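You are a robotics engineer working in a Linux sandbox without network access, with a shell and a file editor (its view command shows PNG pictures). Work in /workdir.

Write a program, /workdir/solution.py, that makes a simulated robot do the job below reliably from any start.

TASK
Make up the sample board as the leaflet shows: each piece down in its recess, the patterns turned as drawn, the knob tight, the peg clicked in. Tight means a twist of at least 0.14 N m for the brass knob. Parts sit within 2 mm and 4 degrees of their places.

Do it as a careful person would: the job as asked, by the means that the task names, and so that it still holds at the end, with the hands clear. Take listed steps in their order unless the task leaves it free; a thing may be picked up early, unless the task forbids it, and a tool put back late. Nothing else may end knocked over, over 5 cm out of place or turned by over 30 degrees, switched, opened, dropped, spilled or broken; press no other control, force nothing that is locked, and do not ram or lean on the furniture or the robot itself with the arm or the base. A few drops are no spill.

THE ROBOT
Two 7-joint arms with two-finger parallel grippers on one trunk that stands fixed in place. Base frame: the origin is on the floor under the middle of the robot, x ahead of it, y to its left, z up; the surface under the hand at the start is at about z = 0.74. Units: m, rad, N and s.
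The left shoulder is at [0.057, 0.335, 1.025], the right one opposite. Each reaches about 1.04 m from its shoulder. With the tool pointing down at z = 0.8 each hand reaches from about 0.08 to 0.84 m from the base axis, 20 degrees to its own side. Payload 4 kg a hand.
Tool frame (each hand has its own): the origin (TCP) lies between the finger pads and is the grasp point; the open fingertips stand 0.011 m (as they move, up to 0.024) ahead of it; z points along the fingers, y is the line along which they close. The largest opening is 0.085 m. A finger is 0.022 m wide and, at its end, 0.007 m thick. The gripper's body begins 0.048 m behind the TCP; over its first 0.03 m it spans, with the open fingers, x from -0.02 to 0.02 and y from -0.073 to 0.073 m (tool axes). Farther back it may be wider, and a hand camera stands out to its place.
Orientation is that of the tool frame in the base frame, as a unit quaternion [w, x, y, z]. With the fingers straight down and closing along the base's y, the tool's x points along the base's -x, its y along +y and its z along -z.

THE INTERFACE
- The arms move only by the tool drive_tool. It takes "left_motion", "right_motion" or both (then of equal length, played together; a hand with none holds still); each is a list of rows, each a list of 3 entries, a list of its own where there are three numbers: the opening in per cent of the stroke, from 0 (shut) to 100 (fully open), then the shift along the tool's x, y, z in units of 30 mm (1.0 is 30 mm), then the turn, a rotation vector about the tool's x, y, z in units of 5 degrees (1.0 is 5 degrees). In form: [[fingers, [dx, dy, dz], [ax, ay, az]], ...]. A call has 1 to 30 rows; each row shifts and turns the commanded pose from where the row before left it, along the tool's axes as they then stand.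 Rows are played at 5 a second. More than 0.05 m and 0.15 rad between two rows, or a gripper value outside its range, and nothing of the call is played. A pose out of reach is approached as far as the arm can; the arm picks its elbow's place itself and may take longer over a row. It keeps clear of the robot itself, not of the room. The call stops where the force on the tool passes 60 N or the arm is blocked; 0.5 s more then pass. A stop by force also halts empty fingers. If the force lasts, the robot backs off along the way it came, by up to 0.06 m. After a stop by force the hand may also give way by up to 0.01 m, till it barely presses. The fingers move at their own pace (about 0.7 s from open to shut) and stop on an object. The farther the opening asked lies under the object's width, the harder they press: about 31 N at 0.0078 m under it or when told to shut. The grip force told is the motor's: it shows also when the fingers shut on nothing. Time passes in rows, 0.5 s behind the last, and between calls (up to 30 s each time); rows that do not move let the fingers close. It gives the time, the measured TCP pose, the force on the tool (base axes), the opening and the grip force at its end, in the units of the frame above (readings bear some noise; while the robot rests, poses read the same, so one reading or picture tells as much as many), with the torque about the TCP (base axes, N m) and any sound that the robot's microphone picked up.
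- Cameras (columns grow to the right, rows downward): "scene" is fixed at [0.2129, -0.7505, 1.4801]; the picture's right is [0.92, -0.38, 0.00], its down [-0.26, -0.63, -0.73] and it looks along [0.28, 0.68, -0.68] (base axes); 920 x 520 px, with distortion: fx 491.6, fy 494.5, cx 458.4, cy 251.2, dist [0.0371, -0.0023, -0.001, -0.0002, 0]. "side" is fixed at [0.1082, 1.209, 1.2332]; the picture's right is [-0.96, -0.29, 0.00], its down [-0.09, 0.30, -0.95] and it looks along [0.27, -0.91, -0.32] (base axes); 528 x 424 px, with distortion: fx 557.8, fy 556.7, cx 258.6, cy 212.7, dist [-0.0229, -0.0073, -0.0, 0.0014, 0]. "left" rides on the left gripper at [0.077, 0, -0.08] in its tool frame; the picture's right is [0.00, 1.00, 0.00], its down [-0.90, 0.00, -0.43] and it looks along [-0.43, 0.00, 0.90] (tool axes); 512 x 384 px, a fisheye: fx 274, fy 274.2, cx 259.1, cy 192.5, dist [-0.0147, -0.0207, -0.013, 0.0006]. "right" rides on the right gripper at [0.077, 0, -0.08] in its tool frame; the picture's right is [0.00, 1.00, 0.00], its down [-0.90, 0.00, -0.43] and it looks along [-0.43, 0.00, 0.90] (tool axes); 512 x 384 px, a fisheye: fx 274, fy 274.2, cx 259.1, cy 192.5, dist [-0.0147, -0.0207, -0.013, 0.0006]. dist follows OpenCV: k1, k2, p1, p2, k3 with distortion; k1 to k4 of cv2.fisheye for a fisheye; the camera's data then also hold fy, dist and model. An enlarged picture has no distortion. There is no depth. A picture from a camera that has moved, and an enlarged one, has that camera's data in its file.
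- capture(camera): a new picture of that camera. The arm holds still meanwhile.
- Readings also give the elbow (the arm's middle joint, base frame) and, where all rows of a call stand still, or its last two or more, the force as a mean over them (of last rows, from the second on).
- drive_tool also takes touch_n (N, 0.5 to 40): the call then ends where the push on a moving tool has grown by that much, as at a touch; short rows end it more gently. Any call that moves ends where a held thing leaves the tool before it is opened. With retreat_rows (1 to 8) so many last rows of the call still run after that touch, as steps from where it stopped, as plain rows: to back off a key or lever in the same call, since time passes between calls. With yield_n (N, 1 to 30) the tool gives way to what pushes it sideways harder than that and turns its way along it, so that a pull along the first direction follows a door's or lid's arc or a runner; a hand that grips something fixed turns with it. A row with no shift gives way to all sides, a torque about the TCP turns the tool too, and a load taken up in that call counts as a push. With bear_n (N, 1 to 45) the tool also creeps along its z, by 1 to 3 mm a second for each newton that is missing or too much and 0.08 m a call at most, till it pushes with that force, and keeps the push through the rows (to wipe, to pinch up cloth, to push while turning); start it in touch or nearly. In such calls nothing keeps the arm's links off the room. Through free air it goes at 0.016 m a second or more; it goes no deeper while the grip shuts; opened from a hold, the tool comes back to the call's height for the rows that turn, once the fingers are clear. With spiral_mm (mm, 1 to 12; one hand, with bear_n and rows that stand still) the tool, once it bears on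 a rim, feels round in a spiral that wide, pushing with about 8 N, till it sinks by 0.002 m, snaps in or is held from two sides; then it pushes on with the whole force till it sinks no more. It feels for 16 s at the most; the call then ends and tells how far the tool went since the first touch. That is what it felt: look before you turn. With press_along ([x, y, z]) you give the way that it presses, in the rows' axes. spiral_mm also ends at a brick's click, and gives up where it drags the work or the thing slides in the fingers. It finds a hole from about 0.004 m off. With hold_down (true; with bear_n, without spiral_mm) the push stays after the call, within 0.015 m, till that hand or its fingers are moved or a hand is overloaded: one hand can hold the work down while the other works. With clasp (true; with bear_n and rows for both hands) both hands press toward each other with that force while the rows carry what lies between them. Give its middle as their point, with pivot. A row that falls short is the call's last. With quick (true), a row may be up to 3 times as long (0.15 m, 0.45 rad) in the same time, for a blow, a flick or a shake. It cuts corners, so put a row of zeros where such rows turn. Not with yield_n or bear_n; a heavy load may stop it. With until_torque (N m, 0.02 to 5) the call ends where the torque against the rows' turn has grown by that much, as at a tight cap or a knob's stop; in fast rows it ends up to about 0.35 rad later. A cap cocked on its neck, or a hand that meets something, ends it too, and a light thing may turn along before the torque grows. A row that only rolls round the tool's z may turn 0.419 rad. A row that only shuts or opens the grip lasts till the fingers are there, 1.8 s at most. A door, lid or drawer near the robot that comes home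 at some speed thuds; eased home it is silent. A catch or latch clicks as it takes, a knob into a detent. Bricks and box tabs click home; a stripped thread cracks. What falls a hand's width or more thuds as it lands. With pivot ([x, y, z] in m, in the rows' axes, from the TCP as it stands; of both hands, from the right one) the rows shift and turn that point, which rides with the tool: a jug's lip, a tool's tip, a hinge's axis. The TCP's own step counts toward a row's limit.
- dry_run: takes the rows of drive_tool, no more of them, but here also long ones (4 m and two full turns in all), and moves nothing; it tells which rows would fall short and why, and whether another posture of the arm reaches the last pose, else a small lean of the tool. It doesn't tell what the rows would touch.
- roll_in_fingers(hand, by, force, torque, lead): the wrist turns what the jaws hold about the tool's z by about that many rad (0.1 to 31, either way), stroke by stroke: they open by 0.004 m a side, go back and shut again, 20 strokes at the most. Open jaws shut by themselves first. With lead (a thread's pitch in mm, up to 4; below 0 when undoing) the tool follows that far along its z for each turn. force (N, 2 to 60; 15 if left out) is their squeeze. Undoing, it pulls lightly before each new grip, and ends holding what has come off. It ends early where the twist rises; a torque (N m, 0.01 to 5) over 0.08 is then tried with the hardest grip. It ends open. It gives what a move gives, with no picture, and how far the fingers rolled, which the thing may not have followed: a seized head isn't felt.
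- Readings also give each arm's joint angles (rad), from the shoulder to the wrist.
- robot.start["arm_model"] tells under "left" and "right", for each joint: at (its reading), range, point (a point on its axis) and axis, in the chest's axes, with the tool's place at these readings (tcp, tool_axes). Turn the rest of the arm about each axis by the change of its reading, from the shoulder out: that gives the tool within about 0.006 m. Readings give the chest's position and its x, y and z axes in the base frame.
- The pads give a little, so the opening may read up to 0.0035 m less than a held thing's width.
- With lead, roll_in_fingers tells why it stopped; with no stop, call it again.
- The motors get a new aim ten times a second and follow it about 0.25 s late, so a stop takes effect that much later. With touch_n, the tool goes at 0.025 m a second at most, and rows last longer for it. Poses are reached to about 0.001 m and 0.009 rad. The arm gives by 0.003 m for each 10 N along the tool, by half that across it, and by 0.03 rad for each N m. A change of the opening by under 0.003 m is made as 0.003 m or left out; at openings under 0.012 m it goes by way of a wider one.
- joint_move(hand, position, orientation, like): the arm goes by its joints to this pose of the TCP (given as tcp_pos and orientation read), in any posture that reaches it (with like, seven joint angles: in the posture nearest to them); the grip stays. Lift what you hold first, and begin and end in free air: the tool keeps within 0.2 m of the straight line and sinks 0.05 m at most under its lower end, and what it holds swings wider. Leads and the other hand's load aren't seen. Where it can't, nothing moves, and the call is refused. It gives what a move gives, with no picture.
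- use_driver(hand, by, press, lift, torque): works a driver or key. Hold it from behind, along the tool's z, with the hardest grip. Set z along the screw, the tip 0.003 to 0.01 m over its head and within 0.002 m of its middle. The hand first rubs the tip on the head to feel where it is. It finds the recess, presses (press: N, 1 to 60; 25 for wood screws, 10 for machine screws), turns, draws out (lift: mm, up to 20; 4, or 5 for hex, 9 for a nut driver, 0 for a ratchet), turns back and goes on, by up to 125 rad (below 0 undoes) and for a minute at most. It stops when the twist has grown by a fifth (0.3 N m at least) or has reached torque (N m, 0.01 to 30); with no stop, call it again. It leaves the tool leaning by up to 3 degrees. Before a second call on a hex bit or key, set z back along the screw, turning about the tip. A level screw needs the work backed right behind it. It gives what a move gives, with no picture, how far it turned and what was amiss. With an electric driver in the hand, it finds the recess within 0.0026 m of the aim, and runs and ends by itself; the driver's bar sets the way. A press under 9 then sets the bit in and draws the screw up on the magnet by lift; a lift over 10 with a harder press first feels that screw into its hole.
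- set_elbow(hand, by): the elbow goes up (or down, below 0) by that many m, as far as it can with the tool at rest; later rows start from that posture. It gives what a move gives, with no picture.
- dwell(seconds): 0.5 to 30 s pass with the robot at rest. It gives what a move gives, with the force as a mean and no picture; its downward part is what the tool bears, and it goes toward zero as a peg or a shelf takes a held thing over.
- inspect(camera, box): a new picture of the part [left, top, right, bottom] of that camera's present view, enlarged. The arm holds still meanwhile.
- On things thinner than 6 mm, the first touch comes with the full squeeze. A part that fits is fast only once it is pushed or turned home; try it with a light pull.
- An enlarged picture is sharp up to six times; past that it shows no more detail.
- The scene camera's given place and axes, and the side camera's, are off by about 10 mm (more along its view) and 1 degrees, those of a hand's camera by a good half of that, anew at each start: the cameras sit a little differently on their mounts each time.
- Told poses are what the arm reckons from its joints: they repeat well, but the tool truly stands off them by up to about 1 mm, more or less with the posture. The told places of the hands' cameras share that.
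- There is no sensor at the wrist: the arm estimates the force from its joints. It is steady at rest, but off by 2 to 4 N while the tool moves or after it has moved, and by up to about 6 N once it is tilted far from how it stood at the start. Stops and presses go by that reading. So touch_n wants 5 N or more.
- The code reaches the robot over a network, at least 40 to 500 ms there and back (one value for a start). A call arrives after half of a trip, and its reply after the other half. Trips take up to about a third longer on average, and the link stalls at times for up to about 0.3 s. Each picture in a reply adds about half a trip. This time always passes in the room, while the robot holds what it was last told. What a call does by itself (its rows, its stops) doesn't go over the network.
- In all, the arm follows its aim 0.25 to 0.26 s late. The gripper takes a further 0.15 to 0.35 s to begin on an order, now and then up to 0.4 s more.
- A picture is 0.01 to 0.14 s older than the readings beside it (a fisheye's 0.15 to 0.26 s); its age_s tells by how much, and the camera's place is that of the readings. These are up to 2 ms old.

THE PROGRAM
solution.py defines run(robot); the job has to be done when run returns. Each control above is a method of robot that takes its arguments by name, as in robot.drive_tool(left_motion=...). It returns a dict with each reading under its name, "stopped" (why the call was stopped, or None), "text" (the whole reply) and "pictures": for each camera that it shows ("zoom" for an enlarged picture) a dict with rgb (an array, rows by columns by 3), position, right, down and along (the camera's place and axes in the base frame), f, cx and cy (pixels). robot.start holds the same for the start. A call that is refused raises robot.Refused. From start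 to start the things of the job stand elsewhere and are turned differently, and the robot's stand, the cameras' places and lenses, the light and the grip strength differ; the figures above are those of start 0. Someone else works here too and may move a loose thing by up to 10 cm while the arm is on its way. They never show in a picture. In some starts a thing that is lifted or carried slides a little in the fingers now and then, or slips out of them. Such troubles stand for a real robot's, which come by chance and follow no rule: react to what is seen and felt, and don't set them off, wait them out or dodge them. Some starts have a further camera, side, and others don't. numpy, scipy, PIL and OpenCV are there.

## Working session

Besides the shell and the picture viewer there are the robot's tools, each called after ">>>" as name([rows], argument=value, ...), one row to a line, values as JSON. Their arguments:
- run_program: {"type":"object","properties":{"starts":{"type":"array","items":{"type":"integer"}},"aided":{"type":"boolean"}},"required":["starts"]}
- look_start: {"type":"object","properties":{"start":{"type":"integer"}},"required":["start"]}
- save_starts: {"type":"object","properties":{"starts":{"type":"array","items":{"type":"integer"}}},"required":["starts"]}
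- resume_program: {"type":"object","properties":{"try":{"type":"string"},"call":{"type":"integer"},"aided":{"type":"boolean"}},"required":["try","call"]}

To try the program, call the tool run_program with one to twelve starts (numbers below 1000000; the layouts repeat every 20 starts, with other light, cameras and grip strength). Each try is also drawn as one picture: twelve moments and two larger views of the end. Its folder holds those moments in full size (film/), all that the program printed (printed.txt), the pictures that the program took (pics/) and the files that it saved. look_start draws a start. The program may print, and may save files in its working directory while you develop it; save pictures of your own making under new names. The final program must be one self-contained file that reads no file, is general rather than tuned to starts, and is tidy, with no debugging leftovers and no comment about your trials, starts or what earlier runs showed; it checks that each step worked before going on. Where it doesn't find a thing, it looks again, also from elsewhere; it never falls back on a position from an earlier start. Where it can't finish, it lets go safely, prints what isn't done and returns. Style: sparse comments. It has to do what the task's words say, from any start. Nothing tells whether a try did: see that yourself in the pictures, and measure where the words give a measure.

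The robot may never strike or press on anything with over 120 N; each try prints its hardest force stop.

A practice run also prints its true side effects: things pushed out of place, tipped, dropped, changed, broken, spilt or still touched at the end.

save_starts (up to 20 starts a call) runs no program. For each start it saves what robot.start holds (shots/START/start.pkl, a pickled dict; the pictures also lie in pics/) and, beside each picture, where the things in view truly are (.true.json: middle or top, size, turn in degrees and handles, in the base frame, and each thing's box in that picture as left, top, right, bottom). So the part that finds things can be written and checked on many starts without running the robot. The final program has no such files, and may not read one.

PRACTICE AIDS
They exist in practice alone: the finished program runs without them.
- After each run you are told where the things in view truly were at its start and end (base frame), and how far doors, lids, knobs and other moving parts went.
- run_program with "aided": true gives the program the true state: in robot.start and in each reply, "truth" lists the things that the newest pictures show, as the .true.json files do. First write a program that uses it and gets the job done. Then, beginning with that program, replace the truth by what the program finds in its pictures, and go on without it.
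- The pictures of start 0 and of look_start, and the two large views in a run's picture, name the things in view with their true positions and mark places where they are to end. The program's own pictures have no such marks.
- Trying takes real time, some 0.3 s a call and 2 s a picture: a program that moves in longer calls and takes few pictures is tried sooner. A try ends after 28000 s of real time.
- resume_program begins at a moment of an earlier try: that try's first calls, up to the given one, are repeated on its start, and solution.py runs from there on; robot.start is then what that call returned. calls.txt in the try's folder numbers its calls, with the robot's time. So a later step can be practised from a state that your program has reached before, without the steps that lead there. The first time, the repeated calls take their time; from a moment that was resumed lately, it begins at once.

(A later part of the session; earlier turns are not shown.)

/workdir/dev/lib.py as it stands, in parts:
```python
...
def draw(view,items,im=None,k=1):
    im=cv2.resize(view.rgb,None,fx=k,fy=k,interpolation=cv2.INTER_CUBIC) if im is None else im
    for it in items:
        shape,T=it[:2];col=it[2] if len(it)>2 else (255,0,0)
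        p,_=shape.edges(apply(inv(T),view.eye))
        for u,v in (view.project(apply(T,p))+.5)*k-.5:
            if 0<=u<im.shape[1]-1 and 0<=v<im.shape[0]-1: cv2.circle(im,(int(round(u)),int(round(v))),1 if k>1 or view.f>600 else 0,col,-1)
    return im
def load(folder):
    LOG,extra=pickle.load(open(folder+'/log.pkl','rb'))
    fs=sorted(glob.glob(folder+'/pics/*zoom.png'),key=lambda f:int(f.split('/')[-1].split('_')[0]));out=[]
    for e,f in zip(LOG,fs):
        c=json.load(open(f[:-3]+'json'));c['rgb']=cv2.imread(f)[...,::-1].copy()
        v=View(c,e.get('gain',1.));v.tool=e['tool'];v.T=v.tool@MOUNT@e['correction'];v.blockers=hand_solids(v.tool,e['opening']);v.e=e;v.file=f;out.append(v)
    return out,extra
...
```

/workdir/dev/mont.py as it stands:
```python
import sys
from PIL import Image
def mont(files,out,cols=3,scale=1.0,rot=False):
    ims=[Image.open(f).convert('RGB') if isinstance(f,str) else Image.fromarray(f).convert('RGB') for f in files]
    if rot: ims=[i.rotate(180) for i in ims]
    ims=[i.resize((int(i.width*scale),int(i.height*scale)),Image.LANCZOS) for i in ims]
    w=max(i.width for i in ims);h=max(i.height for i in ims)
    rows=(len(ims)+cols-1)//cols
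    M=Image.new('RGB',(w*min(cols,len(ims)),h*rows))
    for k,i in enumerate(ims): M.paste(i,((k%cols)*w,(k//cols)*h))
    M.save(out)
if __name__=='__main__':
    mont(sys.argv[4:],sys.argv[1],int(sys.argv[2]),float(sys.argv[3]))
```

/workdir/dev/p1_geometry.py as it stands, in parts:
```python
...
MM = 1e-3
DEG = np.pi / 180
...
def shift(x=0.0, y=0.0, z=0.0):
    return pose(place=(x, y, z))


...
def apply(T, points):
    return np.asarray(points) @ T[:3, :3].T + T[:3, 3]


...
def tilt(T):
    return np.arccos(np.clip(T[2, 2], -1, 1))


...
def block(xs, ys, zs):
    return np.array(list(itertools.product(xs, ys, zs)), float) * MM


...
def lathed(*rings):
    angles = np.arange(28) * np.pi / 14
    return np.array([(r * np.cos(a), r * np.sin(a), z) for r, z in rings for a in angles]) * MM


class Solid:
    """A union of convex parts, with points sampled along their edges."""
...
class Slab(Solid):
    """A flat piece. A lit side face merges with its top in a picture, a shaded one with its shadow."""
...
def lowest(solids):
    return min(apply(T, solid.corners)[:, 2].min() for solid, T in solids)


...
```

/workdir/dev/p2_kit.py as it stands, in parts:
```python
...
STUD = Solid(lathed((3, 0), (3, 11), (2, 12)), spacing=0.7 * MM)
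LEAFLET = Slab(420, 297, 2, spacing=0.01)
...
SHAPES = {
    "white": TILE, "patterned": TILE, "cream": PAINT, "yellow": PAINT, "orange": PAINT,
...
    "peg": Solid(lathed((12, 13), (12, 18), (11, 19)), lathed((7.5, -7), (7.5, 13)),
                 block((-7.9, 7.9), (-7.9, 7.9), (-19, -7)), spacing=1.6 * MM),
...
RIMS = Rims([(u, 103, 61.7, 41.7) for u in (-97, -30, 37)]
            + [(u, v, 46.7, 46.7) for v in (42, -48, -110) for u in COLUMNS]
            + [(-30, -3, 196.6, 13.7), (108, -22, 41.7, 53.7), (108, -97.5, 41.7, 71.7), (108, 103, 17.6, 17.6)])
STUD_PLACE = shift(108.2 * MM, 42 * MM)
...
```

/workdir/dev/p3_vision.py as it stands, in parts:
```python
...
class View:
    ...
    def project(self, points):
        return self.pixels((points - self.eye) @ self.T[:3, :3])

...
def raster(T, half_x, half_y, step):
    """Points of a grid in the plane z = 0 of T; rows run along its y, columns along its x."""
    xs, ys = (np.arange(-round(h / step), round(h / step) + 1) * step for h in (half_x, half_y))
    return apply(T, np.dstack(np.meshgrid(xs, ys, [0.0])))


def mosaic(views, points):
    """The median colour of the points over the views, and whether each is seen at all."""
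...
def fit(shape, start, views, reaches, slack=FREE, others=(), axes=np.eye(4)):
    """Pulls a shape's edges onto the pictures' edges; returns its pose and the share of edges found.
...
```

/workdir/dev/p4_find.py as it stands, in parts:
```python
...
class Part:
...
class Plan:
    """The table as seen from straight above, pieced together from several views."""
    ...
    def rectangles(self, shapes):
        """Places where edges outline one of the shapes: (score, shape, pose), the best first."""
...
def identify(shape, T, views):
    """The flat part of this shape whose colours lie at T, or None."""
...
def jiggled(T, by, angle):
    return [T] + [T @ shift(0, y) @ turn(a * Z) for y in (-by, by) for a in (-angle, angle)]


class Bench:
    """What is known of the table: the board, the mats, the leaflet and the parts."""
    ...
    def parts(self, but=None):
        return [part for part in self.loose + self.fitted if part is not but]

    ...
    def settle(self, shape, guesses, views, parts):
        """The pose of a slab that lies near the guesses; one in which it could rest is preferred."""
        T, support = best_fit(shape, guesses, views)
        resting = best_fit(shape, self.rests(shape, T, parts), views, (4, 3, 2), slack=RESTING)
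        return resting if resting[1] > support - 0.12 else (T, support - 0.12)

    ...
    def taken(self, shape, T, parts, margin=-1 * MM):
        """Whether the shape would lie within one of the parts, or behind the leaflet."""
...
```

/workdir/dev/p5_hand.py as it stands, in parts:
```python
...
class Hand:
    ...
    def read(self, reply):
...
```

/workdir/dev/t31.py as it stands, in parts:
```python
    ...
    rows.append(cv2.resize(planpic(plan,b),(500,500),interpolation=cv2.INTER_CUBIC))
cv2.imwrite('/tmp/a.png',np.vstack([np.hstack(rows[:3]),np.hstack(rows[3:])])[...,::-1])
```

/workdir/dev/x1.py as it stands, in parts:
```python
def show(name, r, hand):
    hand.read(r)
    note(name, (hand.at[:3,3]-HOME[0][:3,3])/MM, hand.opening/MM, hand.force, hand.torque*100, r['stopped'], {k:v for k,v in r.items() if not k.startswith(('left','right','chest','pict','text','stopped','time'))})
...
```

```bash
cd /workdir; sed -n '/PICK.*knob/,$p' runs/010_start4/notes.txt | grep -v 'board\|landmark' | cut -c1-100; echo;  grep -A8 'PICK.*orange' runs/010_start7/notes.txt | cut -c1-110;  sed -n '/PICK.*knob/,$p' runs/010_start7/notes.txt | grep -v 'board\|landmark\|refind\|grip' | cut -c1-100
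```

```text
  543 PICK right knob [ 594.3 -209.9  764.2] lean 0 0
  550  refind 0.01 [ 1.  -1.5 -0. ] 0.61 0.62
  550 TROUBLE the knob is no longer where it was
  559   leads knob [(array([ 505.7, -180.7,  764.3]), 0, 0.72), (array([735.2, -74.7, 766.1]), 127, 
  566   locate knob 0.85 [ 505.8 -180.9  764.4] 0.42 [ 0.1 -0.2  0.1]
  566 missing []
  566 PICK right knob [ 505.8 -180.9  764.4] lean 0 0
  571  refind 0.81 [-0.  -0.9  0.6] 0.42 0.19
  576  grip False 31.60 [-0.6 -1.4  2.8] [ 0.7  0.4 -0.2] 0.00
  578  held 0.84 [ 0.7 -0.5  2.4] [-0.1  0.6 -0.5]
  582  touch True [-0.4 -1.  12.4] [-0.1 -0.2 -0.1]
  583  held 0.83 [ 0.1 -0.  -0.1] [ 0.   0.2 -1.4]
  587  touch True [ 0.5  0.6 13.9] [-0.   0.4  0.4]
  588  held 0.83 [-0.1 -0.   0.1] [ 0.2 -0.1 -3. ]
  592  touch True [-0.5 -0.9 11.4] [ 0.  0. -0.]
  593  held 0.82 [-0.1  0.   0.2] [-0.  -0.1 -0.3]
  596  touch True [ 0.4  0.4 13.5] [ 0.1 -0.5 -0.2]
  597  held 0.83 [ 0.1 -0.  -0.1] [-0.   0.1  0.1]
  601  touch True [ 0.2 -1.2 11.2] [-0.2  0.1  0.2]
  602  held 0.81 [-0. -0.  0.] [ 0.1 -0.   0. ]
  606  touch True [ 0.4  0.9 13.6] [ 0.1 -0.1 -0.2]
  607 TROUBLE the knob does not go in
  607 SET DOWN knob [ 498.1 -196.4  765.3] 0.00
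  609  held 0.82 [-0.6  0.2  0.7] [-0.5 -0.3 -0. ]
  613  touch [0.3 0.1 0.6]
  622   locate knob 0.84 [ 499.1 -195.2  764.6] 0.10 [ 1.   1.2 -0.7]
  622 PICK right knob [ 499.1 -195.2  764.6] lean 0 0
  626  refind 0.84 [-0.5 -0.7  0.4] 0.10 0.41
  632  grip False 31.60 [-0.4 -1.   2.8] [ 0.   0.2 -0.3] 0.00
  634  held 0.84 [ 1.2 -0.1 -1.3] [ 0.4  0.5 -0.3]
  638  touch True [ 0.1  0.6 13.7] [-0.1 -0.2 -0.1]
  639  held 0.86 [-0.4  0.1  0.4] [-0.4 -0.4 -0.1]
  643  touch True [-0.6 -1.  11.9] [ 0.3 -0.1 -0. ]
  644  held 0.83 [ 0.4 -0.  -0.3] [0.2 0.4 0.1]
  648  touch True [ 0.7  0.1 12.6] [-0.2 -0.  -0.1]
  649  held 0.85 [-0.1 -0.   0.1] [ 0.2 -0.1 -0.2]
  652  touch True [ 0.3  0.2 13.5] [-0.1  0.3  0.1]
  653  held 0.83 [ 0.3 -0.1 -0.3] [ 0.2  0.2 -0.7]
  657  touch True [-0.1  0.  13.8] [ 0.   0.2 -0.1]
  658  held 0.82 [ 0.  -0.  -0.1] [0.  0.  0.7]
  662  touch True [-0.  -0.1 12.9] [-0.  -0.1  0.1]
  663 TROUBLE the knob does not go in
  663 SET DOWN knob [ 498.1 -196.4  765.3] 0.00
  665  held 0.84 [-2.2  0.4  2.4] [-0.9 -2.  -2. ]
  669  touch [ 0.9  0.5 -1. ]
  677   locate knob 0.84 [ 499.1 -196.5  764.6] 0.29 [ 1.  -0.1 -0.7]
  677 PICK right knob [ 499.1 -196.5  764.6] lean 0 0
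  681  refind 0.86 [ 0.5  0.1 -0. ] 0.29 0.70
  686  grip False 32.00 [ 0.2 -1.   2.2] [-0.5 -0.1  0.2] 0.00
  688  held 0.80 [ 0.1  0.3 -1.7] [ 0.3 -0.1  0.3]
  693  touch True [ 0.7 -1.2  7.1] [-0.1 -0.1  0.2]
  694  screw 0.83 [ 0.  -0.9  6.4] 0.22 False
  757  screw 0.83 [-0.1 -1.1  3.9] 0.56 False
  820  screw 0.83 [-0.2 -1.1  2.2] 0.29 False
  889  screw 0.83 [ 0.1 -1.  -0. ] 0.45 True
  891  seated 0.85 [ 0.7 -0.1  0.2] 0.49 1.03 True
  891 PICK right peg [428.2 203.3 760.7] lean 30 0
  896  refind 0.66 [-2.1 -2.5 -0.1] 52.42 52.50
  901  grip False 24.00 [ 0.3 -1.4  2. ] [ 0.4  0.2 -0.2] 0.00
  901 SET DOWN peg [484.5 351.3 768.6] 0.00
  903 TROUBLE the peg slipped out of the fingers
  920   leads peg [(array([430.5, 274.4, 758.3]), 82, 0.59), (array([647.8, 190.5, 777.1]), 54, 0.31
  928   locate peg 0.68 [430.5 274.5 759.2] 82.30 [-0.   0.2  0.9]
  928 missing []
  933 PICK right peg [430.5 274.5 759.2] lean -50 0
  939  refind 0.70 [-0.  -0.8 -0.4] 82.30 82.47
  944  grip False 24.00 [-0.5 -1.1  2.8] [-0.3 -0.2  0.2] 0.00
  944 SET DOWN peg [ 458.1 -196.4  768.6] 0.00
  950  held 0.68 [-0.2  0.1  0.9] [-1.1  1.6 -1.3]
  954  touch [-0.  -0.1 -0.3]
  964   locate peg 0.69 [ 458.6 -196.8  768.7] 0.49 [ 0.5 -0.4  0.1]
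  964 PICK right peg [ 458.6 -196.8  768.7] lean 0 0
  970  refind 0.68 [ 0.  -0.1 -0. ] 0.49 0.13
  976  grip False 24.00 [-0.4 -1.1  2.9] [ 0.6 -0.  -0.3] 0.00
  978  held 0.68 [-0.4 -0.3  0.2] [-0.7 -0.3  0.4]
  982  touch False [0.1 0.8 0.9] [ 0.1 -0.1 -0.1]
  984  pushed [ 0.7  0.7 -0.6] snap
  988   short right [  0.6  -0.2 -11.9] [-0.3  0.4 -0. ] None [ 0.7  1.   0.7  1.  -0.6  1.3 -1.7] [
  989  seated 0.61 [ 0.2  0.5 -0. ] 0.40 2.00 True

  698 PICK left orange [568.2 392.9 753.1] lean -10 1.00
  701  refind 0.92 [-0.7 -0.2  0. ] 15.17 14.01
  707  grip False 40.60 [0.  2.5 1.2] [-0.4 -0.1 -0.9] 0.00
  711  held 0.92 [ 0.2  0.1 -1.1] [-2.3  0.8 -0.3]
  711  board 0.84 [-0.  -0.1  0.2] [ 0.7  1.2 -1.6]
  711 TROUBLE the orange has slid too far in the fingers
  711 SET DOWN orange [528.5 332.4 754.9] 0.00
  716  held 0.93 [-0.2  0.1  0. ] [-0.2  0.3 -0. ]
  720  touch [ 0.4 -0.2  0.5]
  723 PICK left orange [528.5 332.4 754.9] lean -10 1.00
  725  refind 0.96 [1.1 0.1 0.2] 0.00 0.04
  730  grip False 40.20 [ 0.1 -0.2  1.1] [-0.5 -0.6 -0.8] 0.00
  734  held 0.94 [-0.9  0.5  0.4] [-0.2  0.2  0.2]
  734  board 0.85 [0.  0.1 0.1] [ 0.2  1.8 -1.5]
  739  touch True [-0.4 -0.4  0.4] [0.  0.1 0.1]
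  742  board 0.89 [ 0.1 -0.1  0.3] [-0.3  0.3 -0.9]
  742  seated 0.93 [-0.5  0.5  0.2] 0.25 0.01 True
  742 PICK left patterned [510.  122.5 755.5] lean 0 0.00
  881 PICK right knob [ 637.  -224.3  755.2] lean -85 0
  891 SET DOWN knob [ 606.1 -291.8  764.9] 90.00
  894  held 0.75 [-2.6 -0.1  2.9] [-4.6 -1.6 -0.4]
  899  touch [ 0.3 -0.3 -0.9]
  906   locate knob 0.67 [ 608.8 -289.3  765.6] 89.88 [2.7 2.5 0.7]
  911 PICK left knob [ 608.8 -289.3  765.6] lean -45 0
  923 SET DOWN knob [442.9 175.3 764.6] 0.00
  929  held 0.78 [ 1.2  0.6 -0.8] [-2.4  0.6 -2.2]
  933  touch [1.  0.4 0.1]
  942   locate knob 0.85 [440.8 176.  764.5] 0.55 [-2.2  0.7 -0.1]
  946 PICK right knob [440.8 176.  764.5] lean 0 0
  963  held 0.82 [ 0.8  0.2 -0.9] [-0.2  0.6  0.3]
  966  touch True [-0.2  0.8 11.2] [-0.   0.3  0. ]
  967  held 0.82 [ 0.1  0.  -0.1] [0.1 0.1 0.8]
  971  touch True [ 0.3 -0.  13.3] [ 0.1 -0.2  0. ]
  972  held 0.82 [-0.2 -0.   0.2] [-0.  -0.3 -0.4]
  976  touch True [-0.5 -0.   7.2] [ 0.2 -0.  -0. ]
  978  screw 0.87 [-0.7  0.1  6.9] 0.20 False
 1030  screw 0.86 [-0.2 -0.5  5.1] 0.40 False
 1085  screw 0.85 [ 0.2 -0.5  3.1] 0.37 False
 1146  screw 0.87 [-0.1 -0.7  0.9] 0.42 True
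 1148  seated 0.87 [ 0.5 -0.3 -0.3] 0.08 1.45 True
 1151 PICK left peg [680.2 399.3 759.7] lean -15 1.50
 1167  held 0.64 [-0.4 -0.   0.6] [-0.   0.1  0.3]
 1171  touch False [-0.3 -0.   1.2] [-0.3 -0.2 -0.1]
 1172  pushed [ 0.4 -1.4  0.9] 
 1176   short left [  0.    1.8 -12.9] [0.2 0.7 0. ] None [ 0.8  1.1  0.5  0.7 -0.6  1.2 -2.5] [ 69.
 1177  seated 0.69 [ 0.1 -0.4  1.1] 1.34 1.33 True
 1191  pressed [1.3 0.1 0.1] snap
 1192   short right [ -1.   -0.5 -12.3] [-0.1  0.   0.1] None [ 0.3  0.9 -0.   1.2  0.   1.1 -0.8] [
```

```bash
cd /workdir/dev && export OMP_NUM_THREADS=1 OPENBLAS_NUM_THREADS=1 && cat > show.py <<'E'
# usage: show.py run:t[,t..][:crop] ...
exec(open('/workdir/dev/lib.py').read())
ims=[];N=380
for a in sys.argv[1:]:
    a=a.split(':');V,_=load(glob.glob(f'/workdir/runs/{a[0]}')[0])
    for t in a[1].split(','):
        v=min(V,key=lambda v:abs(v.e['time']-float(t)))
        items=([(SHAPES[v.e['kind']],v.e['fit'])] if 'fit' in v.e and 'kind' in v.e else [])+([(RIMS,v.e['board'],(0,255,0)),(STUD,v.e['board']@STUD_PLACE,(0,255,0))] if 'board' in v.e else [])
        im=draw(v,items,k=2)
        if len(a)>2:
            c=v.project(v.e['fit'][:3,3])*2 if 'fit' in v.e else v.extent*1.;w=int(v.f*2*float(a[2]));im=cv2.getRectSubPix(im,(w,w),(float(c[0]),float(c[1])))
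        im=cv2.resize(im,(N,N),interpolation=cv2.INTER_AREA);cv2.putText(im,'%s %.0f'%(v.e['tag'],v.e['time']),(4,14),0,.5,(255,0,255));ims.append(im)
while len(ims)>4 and len(ims)%4: ims.append(ims[0]*0)
cv2.imwrite('/tmp/a.png',np.vstack([np.hstack(ims[i:i+4]) for i in range(0,len(ims),4)])[...,::-1])
E
python3 show.py 010_start7:126,136 010_start4:123 010_start0:849:.45 010_start0:580,589,598,632:.45
```

```text
(no output)
```

View /tmp/a.png

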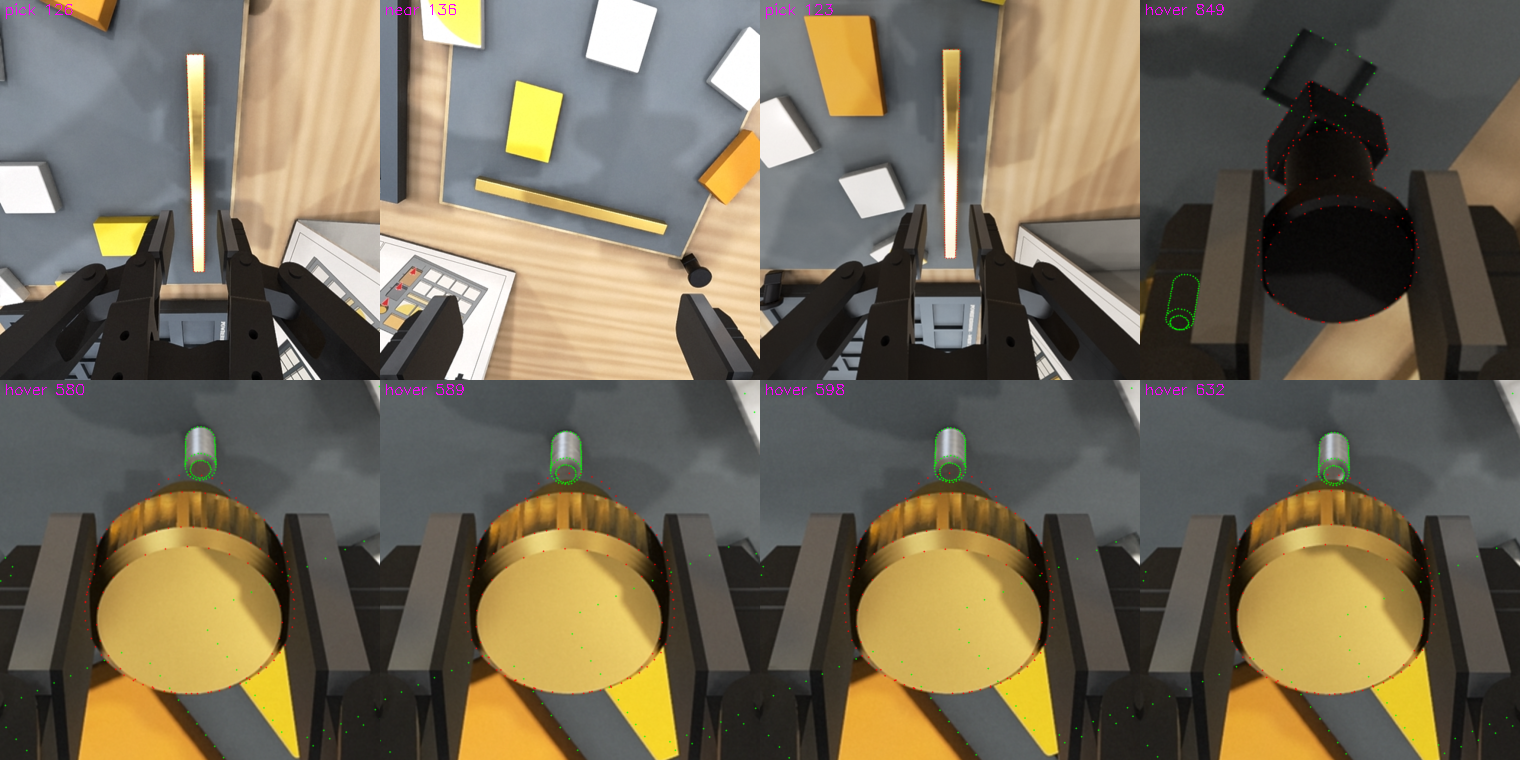

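```bash
cd /workdir/dev && export OMP_NUM_THREADS=1 OPENBLAS_NUM_THREADS=1 && cat >> lib.py <<'E'
def bench_of(v):
    B,m,l,p,f=v.e['bench'];b=Bench(B);b.mats=[(Slab(*z/MM,spacing=.01),T) for z,T in m];b.leaflet=[(LEAFLET,T) for T in l];b.loose=[Part(*q) for q in p];b.fitted=[Part(*q) for q in f];return b
E
cat > t32.py <<'E'
exec(open('lib.py').read())
kind=sys.argv[1]
sets=[];H=[]
for r in ('010_start0','010_start4','010_start7'):
    V,_=load('/workdir/runs/'+r)
    for i,v in enumerate(V):
        if v.e['tag']=='locate' and 'fit' in v.e and v.e['kind']==kind: sets.append(([V[i-1],v],v.e['fit']))
        if v.e['tag']=='hover' and v.e['kind']==kind and V[i-1].e['tag']=='pick': H.append(v)
del V
if kind=='knob':
    p=np.array([13.5,-1,16,1.5,11,14,9,-15.7])
    mk=lambda p:Solid(lathed((p[0],p[1]),(p[2],p[3]),(p[2],p[4]),(p[5],13)),lathed((p[6],p[7]),(p[6],p[1])),spacing=1.6*MM)
else:
    p=np.array([12,13,18,11,7.5,-7,7.9,-19,11.9,13.2])
    mk=lambda p:Solid(lathed((p[8],p[1]),(p[0],p[9]),(p[0],p[2]),(p[3],19)),lathed((p[4],p[5]),(p[4],p[1])),block((-p[6],p[6]),(-p[6],p[6]),(p[7],p[5])),spacing=1.6*MM)
def score(p,show=False):
    S=mk(p);tot=[]
    for vs,T in sets:
        T,s=fit(S,T,vs,(1.5,1,1,1));tot.append(s)
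        if show: print('   ',round(s,2),T[2,3]/MM,lowest([(S,T)])/MM,tilt(T)/DEG)
    if show:
        for v in H:
            T,s=fit(S,v.e['T'],[v],(3,2,1.5,1.2,1,1));print('  held',round(s,2),(T-v.e['T'])[:3,3]@v.tool[:3,:3]/MM)
    return np.mean(tot)
best=score(p)
for step in (.6,.3,.3,.15):
    for i in range(len(p)):
        for sg in (1,-1):
            while True:
                q=p.copy();q[i]+=sg*step;s=score(q)
                if s<=best+.0005: break
                p,best=q,s
print(kind,p,best);score(p,True)
E
(python3 t32.py knob > /tmp/o1 2>&1 & python3 t32.py peg > /tmp/o2 2>&1; wait); cat /tmp/o1 /tmp/o2 | sed -E 's/([0-9]\.[0-9]{2})[0-9]+/\1/g'
cat > t33.py <<'E'
exec(open('lib.py').read())
V,_=load('/workdir/runs/010_start7');vs=[v for v in V if v.e['tag']=='near'][:3];b=bench_of(vs[0])
plan=Plan(vs,shift(*vs[0].e['place'][:2],.759),.22,.22)
for sc,sh,T in plan.rectangles([SHAPES['trim']]):
    T=T@shift(z=-.006);print(sc,T[:3,3],identify(sh,T,vs),b.taken(sh,T,b.parts()))
    T,s=b.settle(sh,jiggled(T,.004,3*DEG),vs,b.parts());print(s,T[:3,3],identify(sh,T,vs))
    lab,seen=mosaic(vs,apply(T,raster(shift(z=.006),.09,.003,.0015)));print(np.median(lab[seen],0))
for r in ('010_start0','010_start4','010_start7','008_start5'):
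    print(r,sorted(float(l.split()[2]) for l in open(f'/workdir/runs/{r}/notes.txt') if '  board' in l)[:8])
E
python3 t33.py
```

```text
knob [ 14.1   -1.3   16.     0.6   10.7   14.15   8.7  -15.1 ] 0.86
    0.81 752.20 738.94 178.89
    0.83 763.22 748.82 66.26
    0.9 764.89 749.73 0.38
    0.9 764.36 749.22 0.27
    0.89 764.45 749.31 0.24
    0.91 764.54 749.42 0.13
    0.89 764.72 749.60 0.11
    0.89 764.74 749.61 0.20
    0.84 754.89 740.42 67.59
    0.76 765.32 749.29 90.15
    0.9 764.59 749.47 0.18
  held 0.88 [-0.12 -0.05  0.5 ]
  held 0.92 [-0.3   0.29 -0.59]
  held 0.89 [-1.69 -0.08 -0.03]
  held 0.89 [-0.39  0.52 -1.01]
  held 0.9 [-0.35 -0.44  3.26]
  held 0.91 [ 0.01  0.01 -0.26]
  held 0.89 [-1.39  0.48 -0.18]
  held 0.8 [-0.66  0.02  0.2 ]
  held 0.87 [-0.37  0.23  0.96]
  held 0.88 [-0.17  0.22  0.17]
peg [ 12.    14.2   18.15  11.3    7.5   -7.6    7.75 -19.    12.2   13.65] 0.74
    0.69 768.55 749.50 0.24
    0.74 759.54 739.65 52.81
    0.74 759.08 748.83 82.38
    0.73 768.53 749.50 0.21
    0.82 759.57 740.54 0.23
  held 0.54 [-0.93  0.68 -0.12]
  held 0.68 [-0.32  0.11  1.59]
  held 0.67 [ 1.41 -0.34 -1.88]
  held 0.69 [-0.51 -0.12  0.96]
0.8566248 [0.64 0.25 0.75] None False
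0.8283858826450278 [0.64 0.25 0.75] None
[84.56  2.93 22.66]
0.60294116 [0.59 0.09 0.75] None False
0.42600857737876 [0.59 0.09 0.75] None
[16.39  2.03  5.17]
0.45873785 [0.53 0.09 0.75] None False
0.1796976026512925 [0.53 0.09 0.77] None
[45.85 -0.11  0.3 ]
0.43192482 [0.65 0.31 0.75] None False
0.12871784678915463 [0.65 0.3  0.77] None
[44.01  0.93  4.34]
0.42688185 [0.59 0.12 0.75] None False
0.15564907495385524 [0.58 0.12 0.76] None
[61.99  6.93 22.8 ]
0.40587226 [0.57 0.38 0.75] None True
0.1905650050676578 [0.57 0.38 0.77] <__main__.Part object at 0x7f85557977f0>
[60.2  10.28 26.48]
0.4032571 [0.63 0.1  0.75] <__main__.Part object at 0x7f85557977f0> False
0.13710849860710836 [0.63 0.09 0.76] None
[50.64  8.35 21.98]
0.40182188 [0.71 0.29 0.75] <__main__.Part object at 0x7f8540379490> False
0.08756524671145803 [0.71 0.29 0.75] <__main__.Part object at 0x7f8540317e50>
[65.68  8.75 27.4 ]
0.3960079 [0.72 0.2  0.75] None False
0.11641196543289212 [0.73 0.2  0.75] None
[69.81  8.62 25.56]
0.39028293 [0.67 0.28 0.75] None False
0.11811865507482038 [0.67 0.29 0.76] None
[46.55  0.66  3.3 ]
0.38586897 [0.64 0.18 0.75] None False
0.41935369664878164 [0.64 0.18 0.75] None
[84.6   2.84 16.21]
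0.38427484 [0.65 0.21 0.75] None False
0.10136909664000464 [0.65 0.21 0.75] None
[48.42  0.62  3.44]
0.38392958 [0.6  0.37 0.75] None False
0.09816817521625686 [0.6  0.37 0.78] <__main__.Part object at 0x7f855554f0d0>
[59.03  8.96 26.61]
0.3785668 [0.68 0.2  0.75] None False
0.21438190539373694 [0.68 0.19 0.75] None
[63.67  9.23 24.5 ]
0.37631506 [0.7  0.32 0.75] <__main__.Part object at 0x7f85400378c0> False
0.09042087498113759 [0.7  0.33 0.77] <__main__.Part object at 0x7f85400378c0>
[65.05  8.71 27.81]
0.36598027 [0.54 0.16 0.75] None False
0.13740559862220308 [0.54 0.15 0.75] None
[50.21  0.17  2.49]
0.3617308 [0.65 0.09 0.75] None False
0.10903401084669913 [0.65 0.09 0.76] None
[42.84  1.34  4.53]
0.35901356 [0.63 0.12 0.75] None False
0.3360073896156177 [0.63 0.12 0.75] None
[63.74  9.28 25.68]
0.35584006 [0.68 0.26 0.75] None False
0.1258514118449011 [0.67 0.26 0.75] None
[58.89  2.56 23.53]
0.35065654 [0.63 0.14 0.75] None False
0.05882979009769979 [0.64 0.15 0.76] None
[48.    0.17  2.89]
0.349926 [0.54 0.18 0.75] None False
0.07246606684387476 [0.54 0.18 0.76] None
[51.18  0.42  2.76]
0.34936553 [0.64 0.27 0.75] None False
0.08821575770889238 [0.65 0.28 0.75] None
[46.23  0.66  3.22]
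0.3479783 [0.71 0.19 0.75] None False
0.11869159167618067 [0.71 0.18 0.75] None
[66.35  8.82 25.85]
0.34285167 [0.75 0.19 0.75] None True
0.12666413712881178 [0.74 0.19 0.75] None
[70.78  4.29 13.76]
0.32576185 [0.54 0.23 0.75] None False
0.285726815921499 [0.54 0.22 0.75] None
[46.93  0.2   2.41]
0.3242259 [0.61 0.18 0.75] None False
0.07850914643607582 [0.62 0.18 0.75] None
[45.76  0.34  2.55]
0.32222077 [0.52 0.1  0.75] None False
0.11595259738232273 [0.51 0.09 0.77] None
[42.67  0.1   0.53]
0.32021838 [0.61 0.09 0.75] None False
0.117059304939836 [0.61 0.09 0.76] None
[45.11  2.02  5.43]
0.31938815 [0.77 0.31 0.75] <__main__.Part object at 0x7f85400378c0> False
0.09049128427130333 [0.77 0.31 0.75] <__main__.Part object at 0x7f85400378c0>
[70.41  8.51 28.74]
0.31308168 [0.75 0.3  0.75] <__main__.Part object at 0x7f85400378c0> False
0.0857663652999756 [0.75 0.3  0.75] <__main__.Part object at 0x7f85400378c0>
[68.67  8.89 28.33]
0.30904415 [0.6  0.33 0.75] None False
0.07353677760515678 [0.6  0.32 0.76] None
[45.48  0.58  2.93]
0.30714837 [0.69 0.24 0.75] None False
0.09008264750603849 [0.68 0.24 0.75] None
[66.2   8.2  26.01]
0.30605018 [0.69 0.37 0.75] <__main__.Part object at 0x7f85400378c0> False
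0.09916107706996756 [0.68 0.37 0.78] <__main__.Part object at 0x7f85400378c0>
[63.17  8.75 27.27]
0.30387118 [0.68 0.3  0.75] None False
0.06483179572333068 [0.68 0.29 0.75] None
[64.31  8.2  25.68]
0.30144674 [0.62 0.36 0.75] <__main__.Part object at 0x7f85400378c0> False
0.07406094260626828 [0.62 0.36 0.75] <__main__.Part object at 0x7f85400378c0>
[58.68  3.3  25.43]
0.301326 [0.55 0.37 0.75] None False
0.19007682838767245 [0.55 0.38 0.76] <__main__.Part object at 0x7f85400378c0>
[44.3   9.27 26.39]
010_start0 [0.55, 0.56, 0.59, 0.62, 0.65, 0.66, 0.71, 0.72]
010_start4 [0.48, 0.59, 0.61, 0.63, 0.63, 0.65, 0.67, 0.73]
010_start7 [0.64, 0.65, 0.66, 0.67, 0.68, 0.68, 0.69, 0.74]
008_start5 [0.54, 0.54, 0.64, 0.66, 0.68, 0.69, 0.72, 0.73]
```

```bash
cd /workdir/dev && ls && wc -l p*.py && cat build.sh && cat p1_geometry.py p2_kit.py
```

```text
base.py
build.sh
cam.py
collect.py
debug.py
fix0.pkl
head0.py
lib.py
mont.py
old
p1_geometry.py
p2_kit.py
p3_vision.py
p4_find.py
p5_hand.py
p6_plan.py
p7_job.py
show.py
t1.py
t10.py
t11.py
t12.py
t13.py
t14.py
t15.py
t16.py
t17.py
t18.py
t19.py
t2.py
t20.py
t21.py
t22.py
t23.py
t24.py
t25.py
t26.py
t27.py
t28.py
t29.py
t3.py
t30.py
t31.py
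t32.py
t33.py
t4.py
t5.py
t6.py
t7.py
t8.py
t9.py
x1.py
  232 p1_geometry.py
   47 p2_kit.py
  222 p3_vision.py
  268 p4_find.py
  187 p5_hand.py
  181 p6_plan.py
  378 p7_job.py
 1515 total
#!/bin/bash
cd /workdir/dev
if [ "$1" = final ]; then cat p[0-9]*_*.py | grep -v '#D$' > ../solution.py
else cat p[0-9]*_*.py debug.py > ../solution.py; echo "$1" >> ../solution.py; fi
python3 -m py_compile ../solution.py && wc -l ../solution.py; rm -rf ../__pycache__
"""Makes up the sample board: finds the parts with the hand cameras and fits them step by step."""
import functools
import itertools

import cv2
import numpy as np
from scipy.linalg import block_diag
from scipy.optimize import least_squares
from scipy.spatial import ConvexHull
from scipy.spatial.transform import Rotation

MM = 1e-3
DEG = np.pi / 180
X, Y, Z = np.eye(3)


# ---------------------------------------------------------------- geometry

def pose(rotation=np.eye(3), place=(0, 0, 0)):
    T = np.eye(4)
    T[:3, :3], T[:3, 3] = rotation, place
    return T


def shift(x=0.0, y=0.0, z=0.0):
    return pose(place=(x, y, z))


def turn(vector):
    return pose(cv2.Rodrigues(np.array(vector, float))[0])


def rotvec(T):
    return Rotation.from_matrix(T[:3, :3]).as_rotvec()


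def inv(T):
    return pose(T[:3, :3].T, -T[:3, :3].T @ T[:3, 3])


def apply(T, points):
    return np.asarray(points) @ T[:3, :3].T + T[:3, 3]


def norm(v):
    return np.linalg.norm(v, axis=-1)


def unit(v):
    return v / (norm(v)[..., None] + 1e-12)


def wrap(angle, period=2 * np.pi):
    return (angle + period / 2) % period - period / 2


def heading(v):
    return np.arctan2(v[1], v[0])


def compass(angle):
    return np.array([np.cos(angle), np.sin(angle), 0.0])


def swing(a, b):
    """Shortest rotation vector that takes direction a to direction b."""
    axis = np.cross(a, b)
    return unit(axis) * np.arctan2(norm(axis), a @ b)


def tilt(T):
    return np.arccos(np.clip(T[2, 2], -1, 1))


def nudged(T, step):
    """T shifted by step[:3] and turned about its own origin by step[3:], in base axes."""
    return pose(turn(step[3:])[:3, :3] @ T[:3, :3], T[:3, 3] + step[:3])


def block(xs, ys, zs):
    return np.array(list(itertools.product(xs, ys, zs)), float) * MM


def slab(length, width, height):
    return block(*[(-s / 2, s / 2) for s in (length, width, height)])


def lathed(*rings):
    angles = np.arange(28) * np.pi / 14
    return np.array([(r * np.cos(a), r * np.sin(a), z) for r, z in rings for a in angles]) * MM


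class Solid:
    """A union of convex parts, with points sampled along their edges."""
    lit_outside = False

    def __init__(self, *parts, spacing=2.5 * MM):
        self.parts = parts
        self.corners = np.vstack(parts)
        self.size = np.ptp(self.corners, axis=0)
        self.planes, samples = [], []
        for index, vertices in enumerate(parts):
            hull = ConvexHull(vertices)
            self.planes.append(np.unique(hull.equations.round(6), axis=0))
            for a, neighbours in enumerate(hull.neighbors):
                for b in neighbours[neighbours > a]:
                    na, nb = hull.equations[[a, b], :3]
                    if na @ nb < 0.9999:
                        p, q = vertices[np.intersect1d(hull.simplices[a], hull.simplices[b])]
                        n = max(1, int(norm(q - p) / spacing))
                        samples += [np.r_[p + (q - p) * (k + 0.5) / n, unit(q - p), na, nb, index] for k in range(n)]
        self.points, self.tangents, self.na, self.nb, owner = np.split(np.array(samples), [3, 6, 9, 12], axis=1)
        self.owner = owner.ravel()
        self.sharp = (self.na * self.nb).sum(1) < 0.8
        self.contours = [self]

    def hides(self, eye, points, owner=-1):
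        """Which points lie behind the solid as seen from the eye (all in its own frame)."""
        hidden = np.zeros(len(points), bool)
        for index, planes in enumerate(self.planes):
            start = points @ planes[:, :3].T + planes[:, 3] + 0.05 * MM
            rate = (eye - points) @ planes[:, :3].T + 1e-12
            at = -start / rate
            enter = np.where(rate < 0, at, 0).max(1)
            leave = np.where(rate > 0, at, 1).min(1)
            hidden |= (enter < leave) & (owner != index)
        return hidden

    def edges(self, eye):
        ray = eye - self.points
        a, b = (ray * self.na).sum(1) > 0, (ray * self.nb).sum(1) > 0
        keep = np.flatnonzero((a != b) | (a & self.sharp))
        if len(self.parts) > 1:
            keep = keep[~self.hides(eye, self.points[keep], self.owner[keep])]
        return self.points[keep], self.tangents[keep]

    def distance(self, points):
        return np.min([(points @ p[:, :3].T + p[:, 3]).max(-1) for p in self.planes], axis=0)

    def heights(self, T, points):
        """The height of the upper surface over or under each point; 0 where there is none."""
        tops = []
        for planes in self.planes:
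            planes = planes @ inv(T)
            level = points[:, :2] @ planes[:, :2].T + planes[:, 3]
            top = (-level / planes[:, 2].clip(1e-9))[:, planes[:, 2] > 0.01].min(1)
            tops.append(np.where((level + top[:, None] * planes[:, 2]).max(1) < 1e-4, top, 0))
        return np.max(tops, axis=0)


class Slab(Solid):
    """A flat piece. A lit side face merges with its top in a picture, a shaded one with its shadow."""

    def __init__(self, length, width, height=12, spacing=2.4 * MM):
        bevel = 0.25
        super().__init__(slab(length - bevel, width - bevel, height), spacing=spacing)
        self.contours = [Contour(self, lit) for lit in itertools.product((0, 1), (0, 1), (1,))]


class Contour:
    """The line round those faces of a slab that are lit, given by the axes that they face along."""
    lit_outside = False

    def __init__(self, solid, lit):
        self.solid, self.lit = solid, lit

    def edges(self, eye):
        s = self.solid
        a, b = ((((eye - s.points) * n).sum(1) > 0) & (np.abs(n) @ self.lit > 0.5) for n in (s.na, s.nb))
        return s.points[a != b], s.tangents[a != b]


class Rims:
    """The rims of rectangular recesses in the plane z = 0; they are darker inside."""
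    lit_outside = True

    def __init__(self, rectangles):
        self.rectangles = np.array(rectangles) * MM
        self.outlines = [np.array([(u + a * w / 2, v + b * h / 2, 0) for a, b in ((-1, -1), (1, -1), (1, 1), (-1, 1))]) * MM
                         for u, v, w, h in rectangles]
        samples = []
        for outline in self.outlines:
            for p, q in zip(outline, np.roll(outline, -1, axis=0)):
                along = np.linspace(0.1, 0.9, max(6, int(norm(q - p) / (5 * MM))))
                samples += [np.r_[p + (q - p) * t, unit(q - p)] for t in along]
        self.points, self.tangents = np.hsplit(np.array(samples), 2)

    def edges(self, eye):
        return self.points, self.tangents

    def contain(self, points):
        return (np.abs(points[:, None, :2] - self.rectangles[:, :2]) < self.rectangles[:, 2:] / 2).all(2).any(1)


def lowest(solids):
    return min(apply(T, solid.corners)[:, 2].min() for solid, T in solids)


def gap(these, those, enough=0.02):
    """The least distance between two lists of placed solids, counted up to `enough`."""
    least = enough
    for (a, A), (b, B) in itertools.product(these, those):
        T = inv(B) @ A
        corners = apply(T, a.corners)
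        if np.maximum(corners.min(0) - b.corners.max(0), b.corners.min(0) - corners.max(0)).max() < least:
            least = min(least, b.distance(np.vstack([corners, apply(T, a.points)])).min(),
                        a.distance(apply(inv(T), b.points)).min())
    return least


# ---------------------------------------------------------------- the hand's shape

STROKE = 85 * MM
DOWN = turn(np.pi * Y)
MOUNT = pose(np.array([[0, 1, 0], [-0.90259, 0, -0.43051], [-0.43051, 0, 0.90259]]).T, (0.077, 0, -0.08))
FINGER = Solid(np.vstack([block((-11.5, 11.5), (-0.5, 7.5), (0.5,)), block((-11.5, 11.5), (-0.5, 13), (-19,)),
                          block((-11.5, 11.5), (-0.5, 16), (-38,))]),
               np.vstack([block((-14, 14), (3, 22), (-36,)), block((-20, 20), (1, 34), (-48, -62))]), spacing=4 * MM)
PALM = Solid(block((-21, 21), (-66, 66), (-48, -80)), lathed((38, -72), (48, -110), (48, -330)),
             block((40, 102), (-28, 28), (-72, -145)), block((-58, -30), (-28, 28), (-78, -125)), spacing=15 * MM)


def tip_length(opening):
    """How far the fingertips stand ahead of the TCP; they swing on links."""
    return np.sqrt(0.0571 ** 2 - (opening / 2 - 0.0058) ** 2) - 0.033


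def hand_solids(tool, opening):
    finger = shift(0, opening / 2, tip_length(opening))
    return [(FINGER, tool @ finger), (FINGER, tool @ turn(np.pi * Z) @ finger), (PALM, tool)]


# ---------------------------------------------------------------- the kit (mm; u right and v up in the leaflet's plan)

BOARD_HEIGHT, RECESS_DEPTH, MAT_HEIGHT, STUD_HEIGHT = 19 * MM, 5 * MM, 9 * MM, 12 * MM
BOARD = Solid(block((-143, 143), (-145, 145), (-19, 0)), spacing=5 * MM)
STUD = Solid(lathed((3, 0), (3, 11), (2, 12)), spacing=0.7 * MM)
LEAFLET = Slab(420, 297, 2, spacing=0.01)
TILE, PAINT = Slab(45, 45), Slab(60, 40)
SHAPES = {
    "white": TILE, "patterned": TILE, "cream": PAINT, "yellow": PAINT, "orange": PAINT,
    "trim": Slab(195, 12), "marble": Slab(52, 40, 14), "wood": Slab(70, 40, 14),
    "knob": Solid(lathed((13.5, -1), (16, 1.5), (16, 11), (14, 13)), lathed((9, -15.7), (9, -1)), spacing=1.6 * MM),
    "peg": Solid(lathed((12, 13), (12, 18), (11, 19)), lathed((7.5, -7), (7.5, 13)),
                 block((-7.9, 7.9), (-7.9, 7.9), (-19, -7)), spacing=1.6 * MM),
}
LYING = {"knob": 90, "peg": 82}
# Lab colours, once the picture is balanced on the grey board.
COLOURS = {
    "white": (82, 2, 4), "patterned": (78, -3, 48), "cream": (81, 1, 12), "yellow": (77, -5, 56), "orange": (66, 12, 55),
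    "trim": (63, 5, 41), "marble": (68, 3, 3), "wood": (68, 5, 23),
}
COLUMNS = (-105, -55, -5, 45)
SOCKET = Rims([(108, 103, 17.6, 17.6)])
RIMS = Rims([(u, 103, 61.7, 41.7) for u in (-97, -30, 37)]
            + [(u, v, 46.7, 46.7) for v in (42, -48, -110) for u in COLUMNS]
            + [(-30, -3, 196.6, 13.7), (108, -22, 41.7, 53.7), (108, -97.5, 41.7, 71.7), (108, 103, 17.6, 17.6)])
STUD_PLACE = shift(108.2 * MM, 42 * MM)

# Over its seat: the height at which a part meets the rim and under which it has entered; the push (N); a landmark.
FITS = {
    "flat": (RECESS_DEPTH, 2.3 * MM, 5, None),
    "knob": (STUD_HEIGHT, 9 * MM, 6, (STUD, STUD_PLACE)),
    "peg": (RECESS_DEPTH, 3.4 * MM, 9, (SOCKET, np.eye(4))),
}
TIGHT = 0.22
PUSH = 23

# The leaflet's steps: kind, u, v and the allowed turns. A patterned tile's disc is centred on its corner (+x, +y).
ANY_TURN = (0, 90, 180, 270)
STEPS = (
    [("trim", -30, -3, (0, 180))] + [("white", u, v, ANY_TURN) for v in (-48, -110) for u in COLUMNS],
    [(kind, u, 103, (0, 180)) for kind, u in (("cream", -97), ("yellow", -30), ("orange", 37))]
    + [("patterned", u, 42, (angle,)) for u, angle in zip(COLUMNS, (270, 180, 0, 90))],
    [("marble", 108, -22, (90, 270)), ("wood", 108, -97.5, (90, 270)),
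     ("knob", 108, 42, range(0, 360, 30)), ("peg", 108, 103, ANY_TURN)],
)
```

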